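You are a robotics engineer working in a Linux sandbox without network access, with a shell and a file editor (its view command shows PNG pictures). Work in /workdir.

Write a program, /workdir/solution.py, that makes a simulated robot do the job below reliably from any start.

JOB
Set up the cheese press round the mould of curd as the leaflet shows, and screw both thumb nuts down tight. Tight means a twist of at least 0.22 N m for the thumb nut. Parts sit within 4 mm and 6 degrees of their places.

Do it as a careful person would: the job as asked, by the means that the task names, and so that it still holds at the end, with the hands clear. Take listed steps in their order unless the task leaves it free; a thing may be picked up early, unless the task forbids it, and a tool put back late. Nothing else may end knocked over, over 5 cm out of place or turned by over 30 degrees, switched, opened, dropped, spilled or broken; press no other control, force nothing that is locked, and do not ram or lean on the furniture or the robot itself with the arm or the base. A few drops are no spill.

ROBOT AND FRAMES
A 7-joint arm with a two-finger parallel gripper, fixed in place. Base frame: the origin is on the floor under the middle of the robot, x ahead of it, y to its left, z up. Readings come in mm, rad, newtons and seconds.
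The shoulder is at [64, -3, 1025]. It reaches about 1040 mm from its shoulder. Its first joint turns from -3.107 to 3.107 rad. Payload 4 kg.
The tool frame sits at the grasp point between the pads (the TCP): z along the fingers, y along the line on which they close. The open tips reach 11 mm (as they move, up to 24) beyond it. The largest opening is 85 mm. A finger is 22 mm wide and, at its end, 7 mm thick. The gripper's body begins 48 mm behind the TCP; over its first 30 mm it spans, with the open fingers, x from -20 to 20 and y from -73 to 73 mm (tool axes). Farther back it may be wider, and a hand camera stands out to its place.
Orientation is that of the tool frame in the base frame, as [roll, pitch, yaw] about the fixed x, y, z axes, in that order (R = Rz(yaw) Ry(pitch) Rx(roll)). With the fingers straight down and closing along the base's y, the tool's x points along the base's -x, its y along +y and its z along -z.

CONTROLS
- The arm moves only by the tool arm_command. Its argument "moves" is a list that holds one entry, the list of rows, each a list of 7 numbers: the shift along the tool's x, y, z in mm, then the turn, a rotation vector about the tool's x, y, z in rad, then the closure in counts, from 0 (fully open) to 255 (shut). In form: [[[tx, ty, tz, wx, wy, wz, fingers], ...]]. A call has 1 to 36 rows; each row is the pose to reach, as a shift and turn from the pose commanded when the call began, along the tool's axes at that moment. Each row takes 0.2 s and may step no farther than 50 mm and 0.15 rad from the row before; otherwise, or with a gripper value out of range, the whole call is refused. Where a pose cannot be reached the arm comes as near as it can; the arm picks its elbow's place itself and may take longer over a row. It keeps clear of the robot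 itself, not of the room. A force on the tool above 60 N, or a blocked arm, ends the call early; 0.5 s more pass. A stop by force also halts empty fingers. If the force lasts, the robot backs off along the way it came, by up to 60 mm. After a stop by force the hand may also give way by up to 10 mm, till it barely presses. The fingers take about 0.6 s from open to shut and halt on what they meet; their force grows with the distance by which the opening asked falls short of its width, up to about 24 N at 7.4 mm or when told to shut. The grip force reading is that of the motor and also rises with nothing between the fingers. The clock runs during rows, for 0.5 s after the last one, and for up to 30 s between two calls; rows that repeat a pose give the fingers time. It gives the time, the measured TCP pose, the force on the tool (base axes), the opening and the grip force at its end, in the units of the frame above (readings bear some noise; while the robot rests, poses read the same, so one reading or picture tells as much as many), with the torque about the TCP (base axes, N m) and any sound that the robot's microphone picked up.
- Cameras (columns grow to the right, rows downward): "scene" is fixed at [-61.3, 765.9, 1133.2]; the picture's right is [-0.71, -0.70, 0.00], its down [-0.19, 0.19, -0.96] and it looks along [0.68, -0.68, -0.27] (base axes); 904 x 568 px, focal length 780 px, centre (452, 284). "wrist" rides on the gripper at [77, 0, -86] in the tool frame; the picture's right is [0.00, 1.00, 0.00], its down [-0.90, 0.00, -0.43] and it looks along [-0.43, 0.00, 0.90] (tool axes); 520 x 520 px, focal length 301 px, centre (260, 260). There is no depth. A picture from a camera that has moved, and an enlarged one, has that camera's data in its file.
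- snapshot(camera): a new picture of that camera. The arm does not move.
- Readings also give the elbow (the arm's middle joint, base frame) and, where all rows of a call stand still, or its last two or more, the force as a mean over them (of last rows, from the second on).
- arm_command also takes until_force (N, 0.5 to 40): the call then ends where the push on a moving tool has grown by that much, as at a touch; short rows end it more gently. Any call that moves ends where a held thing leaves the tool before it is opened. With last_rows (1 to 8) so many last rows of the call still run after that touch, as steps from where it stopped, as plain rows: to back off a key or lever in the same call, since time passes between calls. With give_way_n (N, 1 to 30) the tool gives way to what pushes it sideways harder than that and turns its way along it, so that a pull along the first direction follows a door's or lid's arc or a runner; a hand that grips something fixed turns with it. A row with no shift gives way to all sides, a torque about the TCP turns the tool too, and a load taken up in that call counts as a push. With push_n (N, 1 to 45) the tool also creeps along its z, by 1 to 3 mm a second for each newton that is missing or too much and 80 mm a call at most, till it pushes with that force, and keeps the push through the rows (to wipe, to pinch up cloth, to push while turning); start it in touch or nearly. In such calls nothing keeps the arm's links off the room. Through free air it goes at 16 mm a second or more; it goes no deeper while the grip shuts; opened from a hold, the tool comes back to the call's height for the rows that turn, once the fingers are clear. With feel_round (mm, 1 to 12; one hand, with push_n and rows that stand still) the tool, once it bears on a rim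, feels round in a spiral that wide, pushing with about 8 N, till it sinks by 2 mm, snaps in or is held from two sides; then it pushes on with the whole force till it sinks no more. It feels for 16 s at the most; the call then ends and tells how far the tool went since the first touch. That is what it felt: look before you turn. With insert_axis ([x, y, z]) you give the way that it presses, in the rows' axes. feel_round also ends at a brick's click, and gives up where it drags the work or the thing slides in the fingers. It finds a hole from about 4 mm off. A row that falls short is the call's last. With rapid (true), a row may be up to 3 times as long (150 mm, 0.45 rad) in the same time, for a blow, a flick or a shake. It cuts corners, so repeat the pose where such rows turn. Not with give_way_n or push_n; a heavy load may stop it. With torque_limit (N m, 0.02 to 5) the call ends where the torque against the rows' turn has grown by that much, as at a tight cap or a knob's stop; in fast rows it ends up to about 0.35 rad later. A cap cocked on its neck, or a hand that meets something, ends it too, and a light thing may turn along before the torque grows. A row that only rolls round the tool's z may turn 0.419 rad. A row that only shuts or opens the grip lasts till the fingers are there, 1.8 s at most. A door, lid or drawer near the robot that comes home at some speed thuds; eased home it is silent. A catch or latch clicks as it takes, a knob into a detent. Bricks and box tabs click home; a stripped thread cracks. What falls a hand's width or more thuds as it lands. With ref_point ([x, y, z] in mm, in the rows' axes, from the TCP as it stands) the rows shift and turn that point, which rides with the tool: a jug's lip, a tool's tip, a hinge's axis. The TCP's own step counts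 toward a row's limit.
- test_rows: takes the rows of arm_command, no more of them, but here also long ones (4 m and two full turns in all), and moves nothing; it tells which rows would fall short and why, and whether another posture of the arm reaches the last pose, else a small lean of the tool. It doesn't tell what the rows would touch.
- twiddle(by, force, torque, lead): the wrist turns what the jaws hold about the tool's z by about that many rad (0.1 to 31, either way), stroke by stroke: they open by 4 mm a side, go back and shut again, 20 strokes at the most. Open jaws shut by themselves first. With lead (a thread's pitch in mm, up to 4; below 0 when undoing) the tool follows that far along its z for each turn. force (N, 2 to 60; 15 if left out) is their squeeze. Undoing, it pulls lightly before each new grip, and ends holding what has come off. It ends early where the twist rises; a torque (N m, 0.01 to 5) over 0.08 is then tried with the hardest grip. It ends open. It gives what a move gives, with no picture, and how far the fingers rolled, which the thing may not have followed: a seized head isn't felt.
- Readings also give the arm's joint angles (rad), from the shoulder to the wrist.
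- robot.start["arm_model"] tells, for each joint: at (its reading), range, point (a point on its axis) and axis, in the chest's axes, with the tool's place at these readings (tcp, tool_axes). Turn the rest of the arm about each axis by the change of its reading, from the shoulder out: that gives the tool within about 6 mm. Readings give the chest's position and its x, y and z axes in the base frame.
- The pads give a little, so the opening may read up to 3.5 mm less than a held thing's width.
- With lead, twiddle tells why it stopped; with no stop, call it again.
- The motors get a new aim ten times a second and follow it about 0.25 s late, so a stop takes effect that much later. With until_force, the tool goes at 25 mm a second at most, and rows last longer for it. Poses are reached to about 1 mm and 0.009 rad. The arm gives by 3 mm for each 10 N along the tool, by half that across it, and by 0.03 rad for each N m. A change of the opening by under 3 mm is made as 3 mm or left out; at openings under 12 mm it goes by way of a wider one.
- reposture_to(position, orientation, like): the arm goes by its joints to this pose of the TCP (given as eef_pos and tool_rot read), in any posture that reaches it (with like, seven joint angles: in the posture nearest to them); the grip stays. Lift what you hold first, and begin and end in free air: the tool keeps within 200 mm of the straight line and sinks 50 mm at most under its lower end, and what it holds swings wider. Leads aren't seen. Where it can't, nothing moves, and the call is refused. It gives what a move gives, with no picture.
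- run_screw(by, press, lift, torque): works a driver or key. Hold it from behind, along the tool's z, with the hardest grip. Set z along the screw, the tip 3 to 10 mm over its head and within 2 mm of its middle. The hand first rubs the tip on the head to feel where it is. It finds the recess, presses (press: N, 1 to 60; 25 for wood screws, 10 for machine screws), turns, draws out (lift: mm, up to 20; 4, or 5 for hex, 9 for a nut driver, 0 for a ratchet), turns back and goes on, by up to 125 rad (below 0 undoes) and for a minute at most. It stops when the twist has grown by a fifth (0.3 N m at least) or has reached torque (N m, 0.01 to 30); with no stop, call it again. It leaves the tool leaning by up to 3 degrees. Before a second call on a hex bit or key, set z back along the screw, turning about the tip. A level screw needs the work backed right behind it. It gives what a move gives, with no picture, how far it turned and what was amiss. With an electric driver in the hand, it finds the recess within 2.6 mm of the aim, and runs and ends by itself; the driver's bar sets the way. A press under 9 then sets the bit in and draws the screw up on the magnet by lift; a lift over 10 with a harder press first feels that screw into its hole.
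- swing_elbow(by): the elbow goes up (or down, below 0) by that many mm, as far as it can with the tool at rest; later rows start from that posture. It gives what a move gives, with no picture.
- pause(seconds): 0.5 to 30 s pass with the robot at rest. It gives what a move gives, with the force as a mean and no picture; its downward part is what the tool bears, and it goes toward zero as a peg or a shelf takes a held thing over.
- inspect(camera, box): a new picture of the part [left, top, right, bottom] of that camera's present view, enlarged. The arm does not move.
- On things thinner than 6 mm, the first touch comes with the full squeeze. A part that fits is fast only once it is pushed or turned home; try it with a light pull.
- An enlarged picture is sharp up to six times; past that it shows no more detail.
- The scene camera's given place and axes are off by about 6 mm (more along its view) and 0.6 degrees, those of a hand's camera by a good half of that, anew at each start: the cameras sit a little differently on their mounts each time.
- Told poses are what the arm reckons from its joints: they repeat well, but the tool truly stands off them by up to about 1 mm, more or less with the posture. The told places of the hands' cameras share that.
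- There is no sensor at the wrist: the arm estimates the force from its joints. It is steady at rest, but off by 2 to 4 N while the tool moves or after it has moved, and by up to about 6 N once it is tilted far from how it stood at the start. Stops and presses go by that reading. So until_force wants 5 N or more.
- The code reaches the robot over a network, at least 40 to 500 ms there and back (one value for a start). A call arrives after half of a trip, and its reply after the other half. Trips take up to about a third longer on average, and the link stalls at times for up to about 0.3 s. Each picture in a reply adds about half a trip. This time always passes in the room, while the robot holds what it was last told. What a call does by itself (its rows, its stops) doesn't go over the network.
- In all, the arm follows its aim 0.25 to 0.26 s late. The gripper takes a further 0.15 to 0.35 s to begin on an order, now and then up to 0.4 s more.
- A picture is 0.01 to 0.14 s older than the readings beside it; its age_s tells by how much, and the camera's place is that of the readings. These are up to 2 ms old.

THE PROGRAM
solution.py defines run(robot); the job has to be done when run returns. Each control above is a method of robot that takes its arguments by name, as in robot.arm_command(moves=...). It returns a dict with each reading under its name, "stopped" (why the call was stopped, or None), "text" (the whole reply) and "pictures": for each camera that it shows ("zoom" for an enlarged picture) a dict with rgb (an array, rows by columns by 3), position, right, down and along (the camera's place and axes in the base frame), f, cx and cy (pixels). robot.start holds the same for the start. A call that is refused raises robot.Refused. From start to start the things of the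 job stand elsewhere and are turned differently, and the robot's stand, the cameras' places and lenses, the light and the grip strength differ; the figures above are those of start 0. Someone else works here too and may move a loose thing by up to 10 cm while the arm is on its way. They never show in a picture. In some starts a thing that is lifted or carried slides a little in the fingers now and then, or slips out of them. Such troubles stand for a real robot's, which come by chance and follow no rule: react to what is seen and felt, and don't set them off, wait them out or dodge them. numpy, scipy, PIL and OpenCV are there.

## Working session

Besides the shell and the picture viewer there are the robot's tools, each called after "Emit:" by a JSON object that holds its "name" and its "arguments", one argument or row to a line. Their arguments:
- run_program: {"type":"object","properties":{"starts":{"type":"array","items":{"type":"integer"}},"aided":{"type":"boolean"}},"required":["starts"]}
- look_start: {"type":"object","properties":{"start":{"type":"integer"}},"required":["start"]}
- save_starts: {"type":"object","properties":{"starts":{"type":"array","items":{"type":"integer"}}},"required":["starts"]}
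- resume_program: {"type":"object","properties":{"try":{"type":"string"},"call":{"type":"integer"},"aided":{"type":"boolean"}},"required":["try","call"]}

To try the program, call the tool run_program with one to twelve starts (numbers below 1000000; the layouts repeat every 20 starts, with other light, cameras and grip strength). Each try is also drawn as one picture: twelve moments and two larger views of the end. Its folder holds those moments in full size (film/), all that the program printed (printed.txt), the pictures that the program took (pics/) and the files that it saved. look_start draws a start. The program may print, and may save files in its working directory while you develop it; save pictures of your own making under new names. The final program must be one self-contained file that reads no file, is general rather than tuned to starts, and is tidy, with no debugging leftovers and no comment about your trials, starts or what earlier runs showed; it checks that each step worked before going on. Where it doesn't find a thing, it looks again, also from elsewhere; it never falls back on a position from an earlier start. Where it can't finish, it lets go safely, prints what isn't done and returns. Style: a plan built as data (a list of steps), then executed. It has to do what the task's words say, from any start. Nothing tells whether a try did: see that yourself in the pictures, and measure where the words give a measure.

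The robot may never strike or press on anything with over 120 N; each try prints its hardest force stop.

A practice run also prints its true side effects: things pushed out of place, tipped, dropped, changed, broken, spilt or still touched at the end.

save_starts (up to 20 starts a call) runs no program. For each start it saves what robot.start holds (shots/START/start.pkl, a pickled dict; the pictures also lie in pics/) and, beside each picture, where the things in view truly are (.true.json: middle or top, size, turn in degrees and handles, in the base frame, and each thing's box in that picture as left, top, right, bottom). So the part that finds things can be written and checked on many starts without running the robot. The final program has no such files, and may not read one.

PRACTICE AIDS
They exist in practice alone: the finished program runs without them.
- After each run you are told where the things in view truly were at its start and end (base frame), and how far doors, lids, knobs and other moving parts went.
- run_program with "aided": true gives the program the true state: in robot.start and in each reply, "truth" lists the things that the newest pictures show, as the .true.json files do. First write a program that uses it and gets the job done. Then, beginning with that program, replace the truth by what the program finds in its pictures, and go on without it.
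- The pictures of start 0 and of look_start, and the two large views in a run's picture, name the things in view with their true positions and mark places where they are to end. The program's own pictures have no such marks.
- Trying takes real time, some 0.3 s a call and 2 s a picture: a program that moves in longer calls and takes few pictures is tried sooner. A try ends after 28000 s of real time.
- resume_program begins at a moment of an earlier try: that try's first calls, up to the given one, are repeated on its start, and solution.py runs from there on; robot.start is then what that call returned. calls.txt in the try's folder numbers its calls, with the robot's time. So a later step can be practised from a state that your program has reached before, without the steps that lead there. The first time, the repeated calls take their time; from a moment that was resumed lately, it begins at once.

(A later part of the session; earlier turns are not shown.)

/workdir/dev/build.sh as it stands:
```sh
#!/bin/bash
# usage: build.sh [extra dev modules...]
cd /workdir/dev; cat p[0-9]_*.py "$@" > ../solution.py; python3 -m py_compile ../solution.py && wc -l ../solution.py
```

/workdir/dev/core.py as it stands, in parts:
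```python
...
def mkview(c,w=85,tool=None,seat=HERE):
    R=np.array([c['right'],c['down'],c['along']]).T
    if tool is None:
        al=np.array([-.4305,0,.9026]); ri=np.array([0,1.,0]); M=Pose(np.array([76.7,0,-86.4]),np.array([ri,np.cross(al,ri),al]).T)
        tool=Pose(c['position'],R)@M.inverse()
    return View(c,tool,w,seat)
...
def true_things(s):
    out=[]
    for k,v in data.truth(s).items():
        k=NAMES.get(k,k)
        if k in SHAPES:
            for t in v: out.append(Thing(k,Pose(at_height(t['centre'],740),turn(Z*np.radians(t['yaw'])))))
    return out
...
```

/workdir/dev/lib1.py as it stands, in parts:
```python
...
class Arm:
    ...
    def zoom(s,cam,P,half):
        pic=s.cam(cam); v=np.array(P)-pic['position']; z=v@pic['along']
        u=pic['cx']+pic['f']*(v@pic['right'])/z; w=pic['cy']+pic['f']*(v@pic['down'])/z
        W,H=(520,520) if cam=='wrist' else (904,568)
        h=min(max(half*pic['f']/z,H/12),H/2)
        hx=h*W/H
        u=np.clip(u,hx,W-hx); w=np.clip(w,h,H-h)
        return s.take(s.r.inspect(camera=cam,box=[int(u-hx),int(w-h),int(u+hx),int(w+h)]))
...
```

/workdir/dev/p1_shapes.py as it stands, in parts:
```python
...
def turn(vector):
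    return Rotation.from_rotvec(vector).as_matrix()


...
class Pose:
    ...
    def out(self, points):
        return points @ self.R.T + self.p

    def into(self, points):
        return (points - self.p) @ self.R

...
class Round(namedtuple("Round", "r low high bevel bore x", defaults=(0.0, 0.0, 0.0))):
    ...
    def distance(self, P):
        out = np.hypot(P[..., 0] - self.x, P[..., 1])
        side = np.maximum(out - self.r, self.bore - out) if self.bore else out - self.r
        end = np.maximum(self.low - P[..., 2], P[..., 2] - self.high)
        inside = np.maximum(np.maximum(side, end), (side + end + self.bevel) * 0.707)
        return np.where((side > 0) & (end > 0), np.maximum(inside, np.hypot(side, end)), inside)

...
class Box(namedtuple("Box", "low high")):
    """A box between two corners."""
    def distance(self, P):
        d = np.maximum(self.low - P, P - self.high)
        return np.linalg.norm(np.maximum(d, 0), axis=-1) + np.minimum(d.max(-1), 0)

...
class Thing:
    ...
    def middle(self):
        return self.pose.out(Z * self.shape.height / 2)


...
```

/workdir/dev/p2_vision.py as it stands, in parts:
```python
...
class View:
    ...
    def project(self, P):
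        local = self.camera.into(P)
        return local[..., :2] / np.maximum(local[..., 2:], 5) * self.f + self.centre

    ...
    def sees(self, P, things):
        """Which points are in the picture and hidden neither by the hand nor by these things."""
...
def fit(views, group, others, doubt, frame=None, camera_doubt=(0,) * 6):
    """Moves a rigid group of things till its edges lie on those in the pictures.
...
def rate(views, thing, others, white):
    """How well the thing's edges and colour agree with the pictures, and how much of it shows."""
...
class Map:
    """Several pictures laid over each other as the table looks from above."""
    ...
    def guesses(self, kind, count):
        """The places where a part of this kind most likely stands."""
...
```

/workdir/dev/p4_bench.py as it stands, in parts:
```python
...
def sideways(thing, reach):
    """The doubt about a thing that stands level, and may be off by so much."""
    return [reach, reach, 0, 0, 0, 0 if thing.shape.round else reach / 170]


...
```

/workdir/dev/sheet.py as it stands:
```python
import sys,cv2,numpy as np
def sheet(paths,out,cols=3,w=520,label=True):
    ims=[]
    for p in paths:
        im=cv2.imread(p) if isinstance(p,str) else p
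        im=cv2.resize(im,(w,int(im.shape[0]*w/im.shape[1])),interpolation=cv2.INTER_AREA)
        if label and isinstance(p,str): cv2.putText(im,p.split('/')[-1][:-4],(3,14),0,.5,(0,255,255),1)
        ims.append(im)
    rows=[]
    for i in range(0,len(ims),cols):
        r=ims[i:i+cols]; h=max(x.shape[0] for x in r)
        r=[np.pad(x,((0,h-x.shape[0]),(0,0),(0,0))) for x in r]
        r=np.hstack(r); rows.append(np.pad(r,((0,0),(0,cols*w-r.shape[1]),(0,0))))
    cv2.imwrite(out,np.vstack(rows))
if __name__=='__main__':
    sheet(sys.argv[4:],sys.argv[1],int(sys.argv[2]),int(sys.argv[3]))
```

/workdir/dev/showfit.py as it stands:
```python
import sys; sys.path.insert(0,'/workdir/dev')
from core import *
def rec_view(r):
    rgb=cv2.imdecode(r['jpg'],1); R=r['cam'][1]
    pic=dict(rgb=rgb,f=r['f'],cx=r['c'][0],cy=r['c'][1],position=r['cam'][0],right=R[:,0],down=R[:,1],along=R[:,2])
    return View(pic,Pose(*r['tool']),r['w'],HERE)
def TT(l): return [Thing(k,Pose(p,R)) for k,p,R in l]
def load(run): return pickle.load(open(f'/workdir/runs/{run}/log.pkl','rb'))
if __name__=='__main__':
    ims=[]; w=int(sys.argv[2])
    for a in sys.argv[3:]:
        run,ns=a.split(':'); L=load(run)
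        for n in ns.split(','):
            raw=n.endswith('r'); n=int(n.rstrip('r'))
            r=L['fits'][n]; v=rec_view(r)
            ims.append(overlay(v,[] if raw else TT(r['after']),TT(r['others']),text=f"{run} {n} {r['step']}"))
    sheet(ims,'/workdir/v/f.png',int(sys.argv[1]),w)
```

View /workdir/v/f.png

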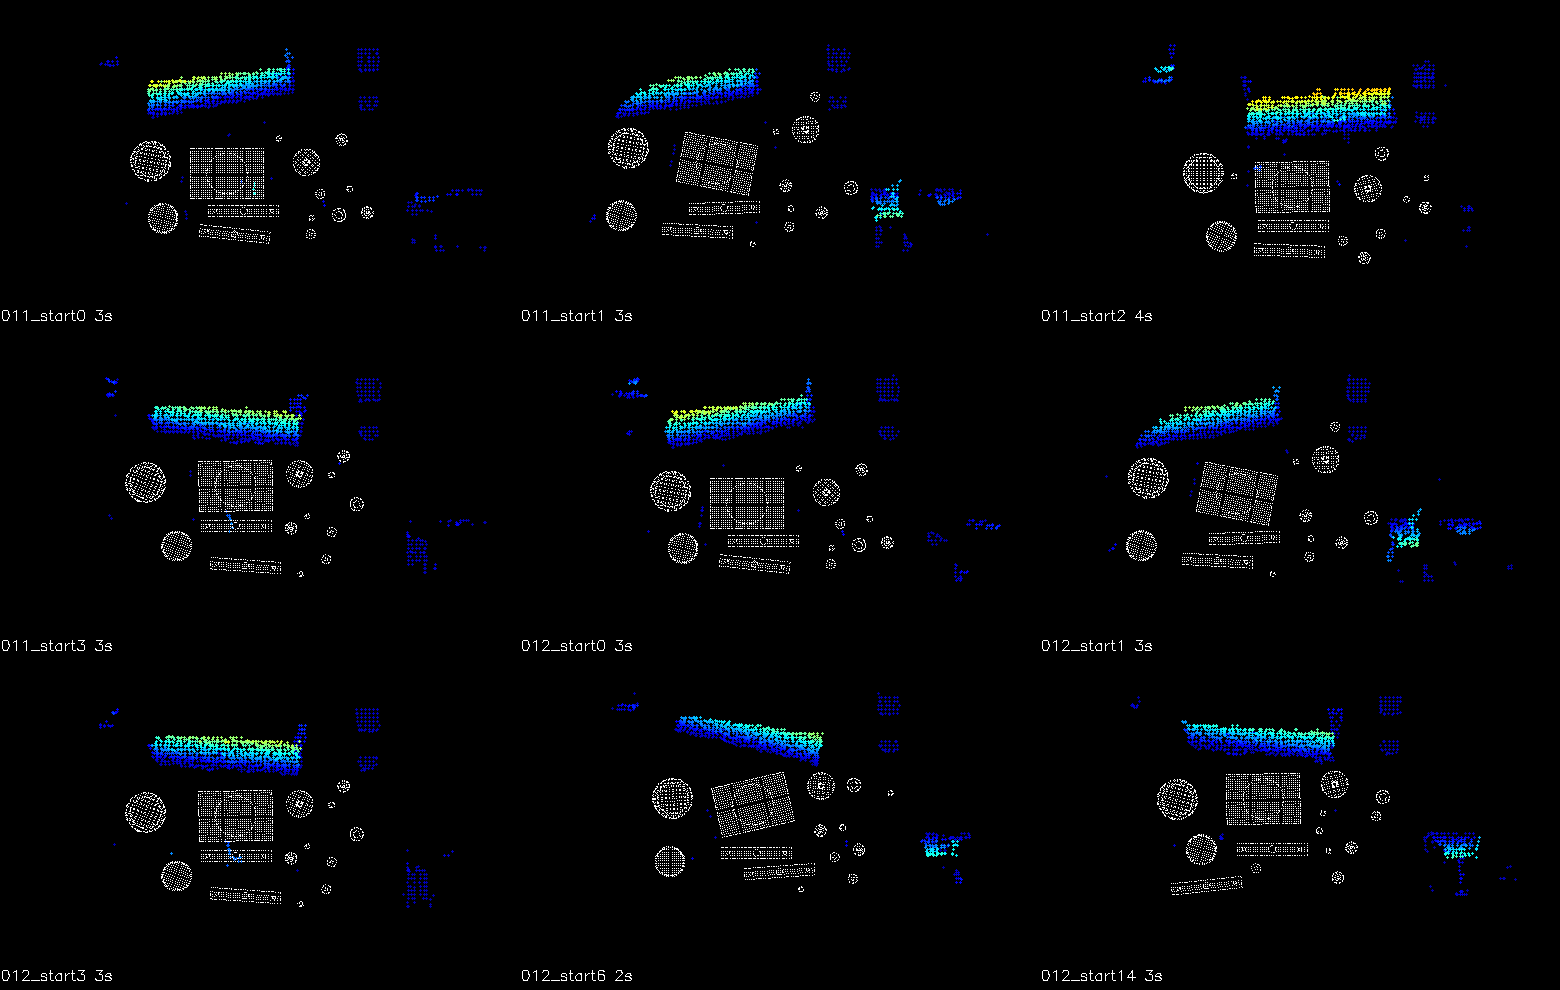

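```bash
cd /workdir/dev; cat > t19.py <<'E'
from showfit import *
import json
for s in range(20):
    seen={}
    for f in glob.glob(f'/workdir/shots/{s}/pics/*.true.json'):
        for t in json.load(open(f))['things']:
            if 'leaflet' in t['name']: seen[tuple(t['centre'])]=t
    T=true_things(s); out=[]
    for t in seen.values():
        P=Pose(np.array(t['centre']),turn(Z*np.radians(t['yaw']))); b=Box(-np.array(t['size'])/2,np.array(t['size'])/2)
        d=sorted((b.distance(P.into(x.middle)),x.kind) for x in T)
        out.append(f"{t['centre'][:2]} {t['size']} {t['yaw']} -> "+' '.join(f'{k}:{x:.0f}' for x,k in d[:2]))
    print(s,' | '.join(out))
E
python3 t19.py | sed 's/\.0//g'
```

```text
0 
1 
2 [838, 21] [420, 193, 265] -86 -> block:75 spring:128
3 
4 
5 
6 [526, -565] [420, 193, 265] 90 -> spring:158 nut:198
7 
8 
9 [476, -615] [420, 193, 265] 90 -> follower:155 post:232
10 
11 
12 [426, -615] [420, 193, 265] 90 -> spring:120 nut:165
13 
14 
15 
16 [426, -515] [420, 193, 265] 90 -> nut:113 spring:183
17 
18 
19 
```

```bash
cd /workdir/dev; cat > t19.py <<'E'
from showfit import *
ims=[]
for s in range(20):
    ims.append(cv2.imread(glob.glob(f'/workdir/shots/{s}/pics/*scene.png')[0])[130:480,330:904]); cv2.putText(ims[-1],str(s),(5,30),0,1,(0,255,255),2)
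sheet(ims,'/workdir/v/f.png',4,390)
E
python3 t19.py
```

```text
(no output)
```

View /workdir/v/f.png

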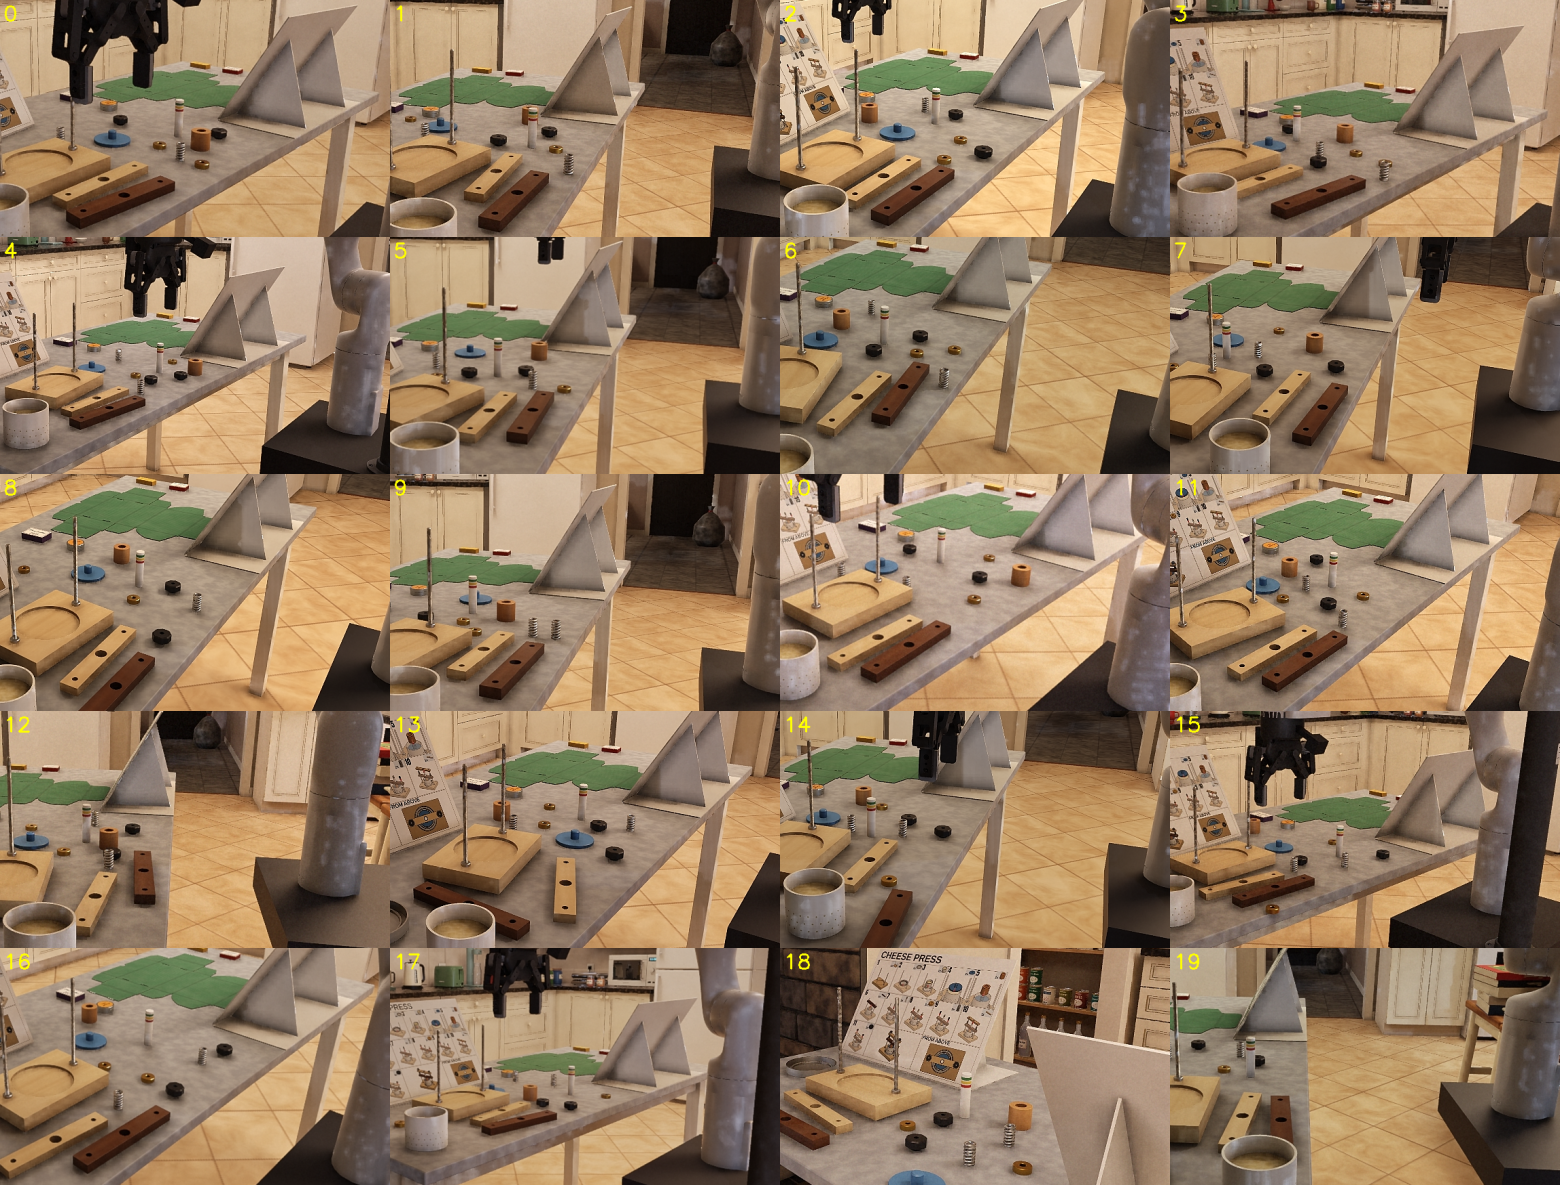

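```bash
cd /workdir/dev; cat > t20.py <<'E'
from showfit import *
run='012_start6'; L=load(run); seat=Pose(*L['seat']); F=sorted(glob.glob(f'/workdir/runs/{run}/pics/*zoom.png')); T=true_things(6); ims=[]
idx=lambda a,b:[f for f in F if a<=int(f.split('/')[-1][:3])<=b]
for name,fs in(('first',F[:11]),('second',idx(121,141)),('third',idx(286,309)),('4th',idx(311,335))):
    V=[mkview(vis.load(p),seat=seat) for p in fs]; M=Map(V,L['white']); print(name,len(V))
    S=[t for t in T if t.kind=='spring']
    for i,g in enumerate(M.guesses('spring',40)):
        d=min(np.linalg.norm(t.pose.p-g.pose.p) for t in S)
        if d<15 or i<3: fit(V,[g],[],sideways(g,5)); print('  ',i,g.pose.p[:2],round(d),np.array(rate(V,g,[],L['white'])))
    for t in S:
        for v in V:
            q=v.project(t.middle)
            if name=='first' and 30<q.min() and q.max()<len(v.rgb)-30 and v.sees(t.middle[None],[])[0]:
                u,w=np.int32(q); ims.append(cv2.resize(v.rgb[w-30:w+30,u-30:u+30,::-1],(240,240),interpolation=cv2.INTER_CUBIC))
sheet(ims,'/workdir/v/f.png',6,240)
E
python3 t20.py
```

```text
first 11
   0 [ 742.7  -251.21] 1 [0.56 0.73 0.97]
   1 [453.3   14.45] 2 [0.48 0.69 1.02]
   2 [881.09  90.48] 369 [0.49 0.32 0.85]
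second 10
   0 [452.68  14.31] 0 [0.52 0.74 1.45]
   1 [ 743.04 -251.58] 1 [0.65 0.76 1.62]
   2 [899.43 203.08] 486 [0.27 0.51 0.87]
third 11
   0 [862.28  13.2 ] 292 [0.55 0.26 1.63]
   1 [900.65 207.09] 486 [0.31 0.54 2.06]
   2 [881.03  91.22] 370 [0.52 0.2  1.72]
   3 [453.08  14.54] 2 [0.49 0.74 1.01]
4th 10
   0 [860.57  12.97] 292 [0.44 0.27 2.28]
   1 [880.43  91.91] 369 [0.41 0.21 2.63]
   2 [899.59 204.03] 486 [0.27 0.51 2.79]
```

View /workdir/v/f.png

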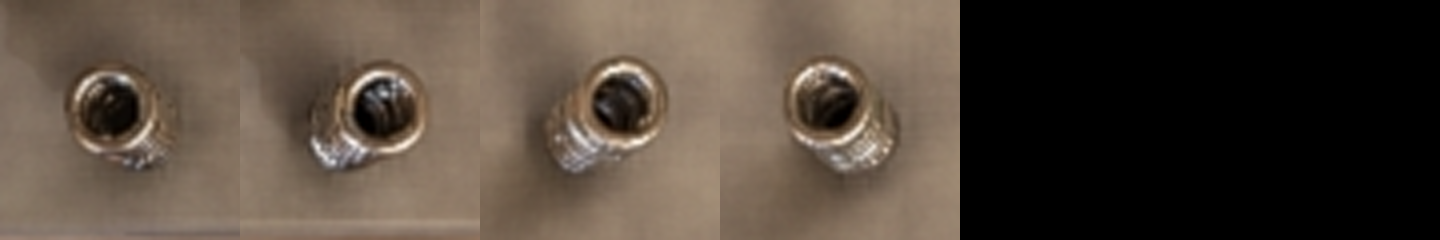

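```bash
cd /workdir/runs/012_start6/pics; python3 /workdir/dev/sheet.py /workdir/v/f.png 7 220 28[8]_zoom.png 29*_zoom.png 3*_zoom.png; tail -12 ../calls.txt | cut -c1-150
```

```text
285 491.2 s arm_command
286 491.2 s inspect
287 494.6 s arm_command
288 494.7 s inspect
289 496.5 s arm_command
290 496.5 s inspect
291 498.3 s arm_command
292 498.3 s inspect
293 499.3 s arm_command
294 499.4 s inspect
295 508.1 s arm_command
296 508.9 s arm_command
```

View /workdir/v/f.png

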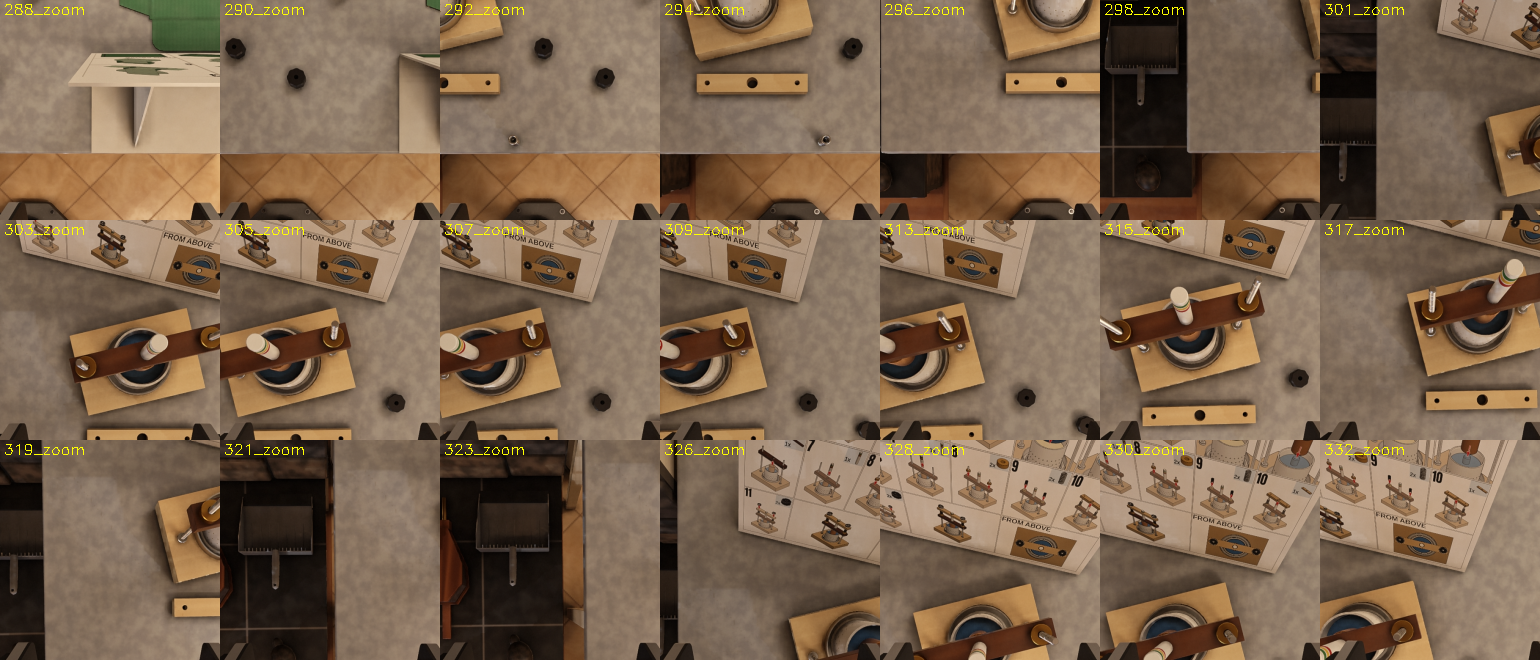

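```bash
cd /workdir/runs/012_start6; for n in 298 301 303 305 307 309 313 315 317; do python3 -c "
import json;d=json.load(open('pics/${n}_zoom.json'));print($n,d['position'],d['along'])"; done; sed -n 262,276p calls.txt | tr '\n' ';'
cat > /workdir/dev/d_probe.py <<'E'

def run(robot):
    print(robot.start['text'][:900])
    r=robot.arm_command(moves=[[[0,20*k,0,0,0,0,0] for k in range(1,6)]]); print(r['text'][:700])
E
/workdir/dev/build.sh d_probe.py
```

```text
298 [403.7, 453.5, 1200.9] [0.0002, -0.0002, -1.0]
301 [665.0, 393.3, 1201.4] [-0.0053, -0.002, -1.0]
303 [664.4, 211.5, 1200.9] [-0.0036, 0.0019, -1.0]
305 [662.7, 85.8, 1200.8] [0.0039, -0.0303, -0.9996]
307 [660.9, 59.3, 1202.2] [0.013, -0.0463, -0.9989]
309 [660.6, 36.4, 1203.0] [0.0076, -0.07, -0.9975]
313 [650.7, 30.2, 1202.6] [0.014, -0.0667, -0.9977]
315 [616.7, 133.3, 1196.0] [0.0107, -0.0571, -0.9983]
317 [590.4, 249.4, 1191.6] [0.0058, -0.0471, -0.9989]
262 465.9 s inspect;263 468.1 s arm_command;264 468.1 s inspect;265 469.9 s arm_command;266 470.0 s inspect;267 471.5 s arm_command;268 471.5 s inspect;269 472.3 s arm_command;270 472.3 s inspect;271 473.1 s arm_command;272 473.2 s inspect;273 481.2 s arm_command;274 482.0 s arm_command;275 482.7 s arm_command;276 482.8 s inspect;1089 ../solution.py
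```

Emit:
{"name": "resume_program", "arguments": {
  "try": "012_start6",
  "call": 269
}}

```text
start 6: the program ran to its end; ended at 473 s after 1 calls; force stops 0; side effects: none; picture: runs/014_start6/film.png
truly, at the start (base frame, mm): cheese press base middle [706.0, 161.0, 848.0], turned 103.0 degrees; gauge post middle [637.0, -108.0, 782.0], turned -104.0 degrees; whey pan middle [725.0, 402.0, 749.0], turned -86.0 degrees; cheese mould middle [535.0, 410.0, 776.0], turned -180.0 degrees; follower disc middle [762.0, -43.0, 753.0], turned -96.0 degrees; pusher block middle [765.0, -142.0, 760.0], turned -46.0 degrees; dark press bar middle [505.0, 81.0, 749.0], turned -86.0 degrees; pale top bar middle [562.0, 150.0, 748.0], turned -90.0 degrees; brass spring seat middle [548.0, -84.0, 745.0], turned -138.0 degrees; coil spring middle [452.0, 15.0, 758.0], turned -155.0 degrees; brass spring seat middle [484.0, -138.0, 745.0], turned 175.0 degrees; coil spring middle [742.0, -251.0, 758.0], turned 3.0 degrees; thumb nut middle [628.0, -41.0, 750.0], turned 145.0 degrees; thumb nut middle [571.0, -157.0, 750.0], turned 88.0 degrees; leaflet middle [526.0, -565.0, 873.0], turned 90.0 degrees; green mailer right lid wing middle [754.0, -443.0, 741.0], turned to 0.0 degrees (shut 90.0, open 0.0)
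truly, at the end (base frame, mm): cheese press base middle [706.0, 161.0, 848.0], turned 103.0 degrees; gauge post middle [707.0, 161.0, 917.0], turned -76.0 degrees; whey pan middle [706.0, 162.0, 775.0], turned -135.0 degrees; cheese mould middle [706.0, 163.0, 806.0], turned -106.0 degrees; follower disc middle [706.0, 162.0, 832.0], turned -83.0 degrees; pusher block middle [706.0, 163.0, 847.0], turned -17.0 degrees; dark press bar middle [707.0, 161.0, 876.0], turned -77.0 degrees; pale top bar middle [562.0, 150.0, 748.0], turned -90.0 degrees; brass spring seat middle [726.0, 79.0, 890.0], turned -51.0 degrees; coil spring middle [452.0, 15.0, 758.0], turned -155.0 degrees; brass spring seat middle [687.0, 244.0, 890.0], turned -54.0 degrees; coil spring middle [742.0, -251.0, 758.0], turned 3.0 degrees; thumb nut middle [628.0, -41.0, 750.0], turned 145.0 degrees; thumb nut middle [571.0, -157.0, 750.0], turned 88.0 degrees; leaflet middle [966.0, 154.0, 873.0], turned -104.0 degrees
truly, parts that move: green mailer right lid wing turns from 90 (shut) to 0 (open) degrees: 0 at the start, 0 to 0 on the way, 0 at the end
time_s: 472.3
eef_pos: [629.2, 55.1, 1091.0]
tool_rot: [3.091, -0.459, 0.0]
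wrist_force: [-2.3, -1.7, -0.4]
wrist_torque: [0.1, -0.31, 0.1]
grip_width: 85.3
grip_force: 0.0
joint angles: [-2.943, -0.314, -3.012, 1.44, -3.082, -0.939, 3.019]
elbow: [184.1, 43.9, 1425.0]
out of reach, approached as far as the arm can: row 1 (row 1: joint 3, 5 at its end (1 is at the shoulder); short by 11.0 mm and 0.017 rad)
joints allow a turn about the tool's z of: [5.934, 0.0]
chest position: [0.1, 0.1, 1024.8]
chest axes: [[1.0, 0.0, 0.0], [0.0, 1.0, 0.0], [0.0, 0.0, 1.0]]
time_s: 473.2
eef_pos: [628.5, 25.5, 1092.1]
tool_rot: [3.066, -0.452, 0.009]
wrist_force: [-0.2, 0.0, -0.8]
wrist_torque: [-0.1, 0.07, -0.18]
grip_width: 85.3
grip_force: 0.0
joint angles: [-3.007, -0.307, -3.028, 1.443, -3.079, -0.944, 3.074]
elbow: [184.0, 35.0, 1426.0]
out of reach, approached as far as the arm can: row 2 (row 2: joint 1, 3, 5, 7 at its end (1 is at the shoulder); short by 10.0 mm and 0.017 rad)
joints allow a turn about the tool's z of: [6.109, 0.0]
chest position: [0.1, 0.1, 1024.8]
chest axes: [[1.0, 0.0, 0.0], [0.0, 1.0, 0.0], [0.0, 0.0, 1.0]]
```

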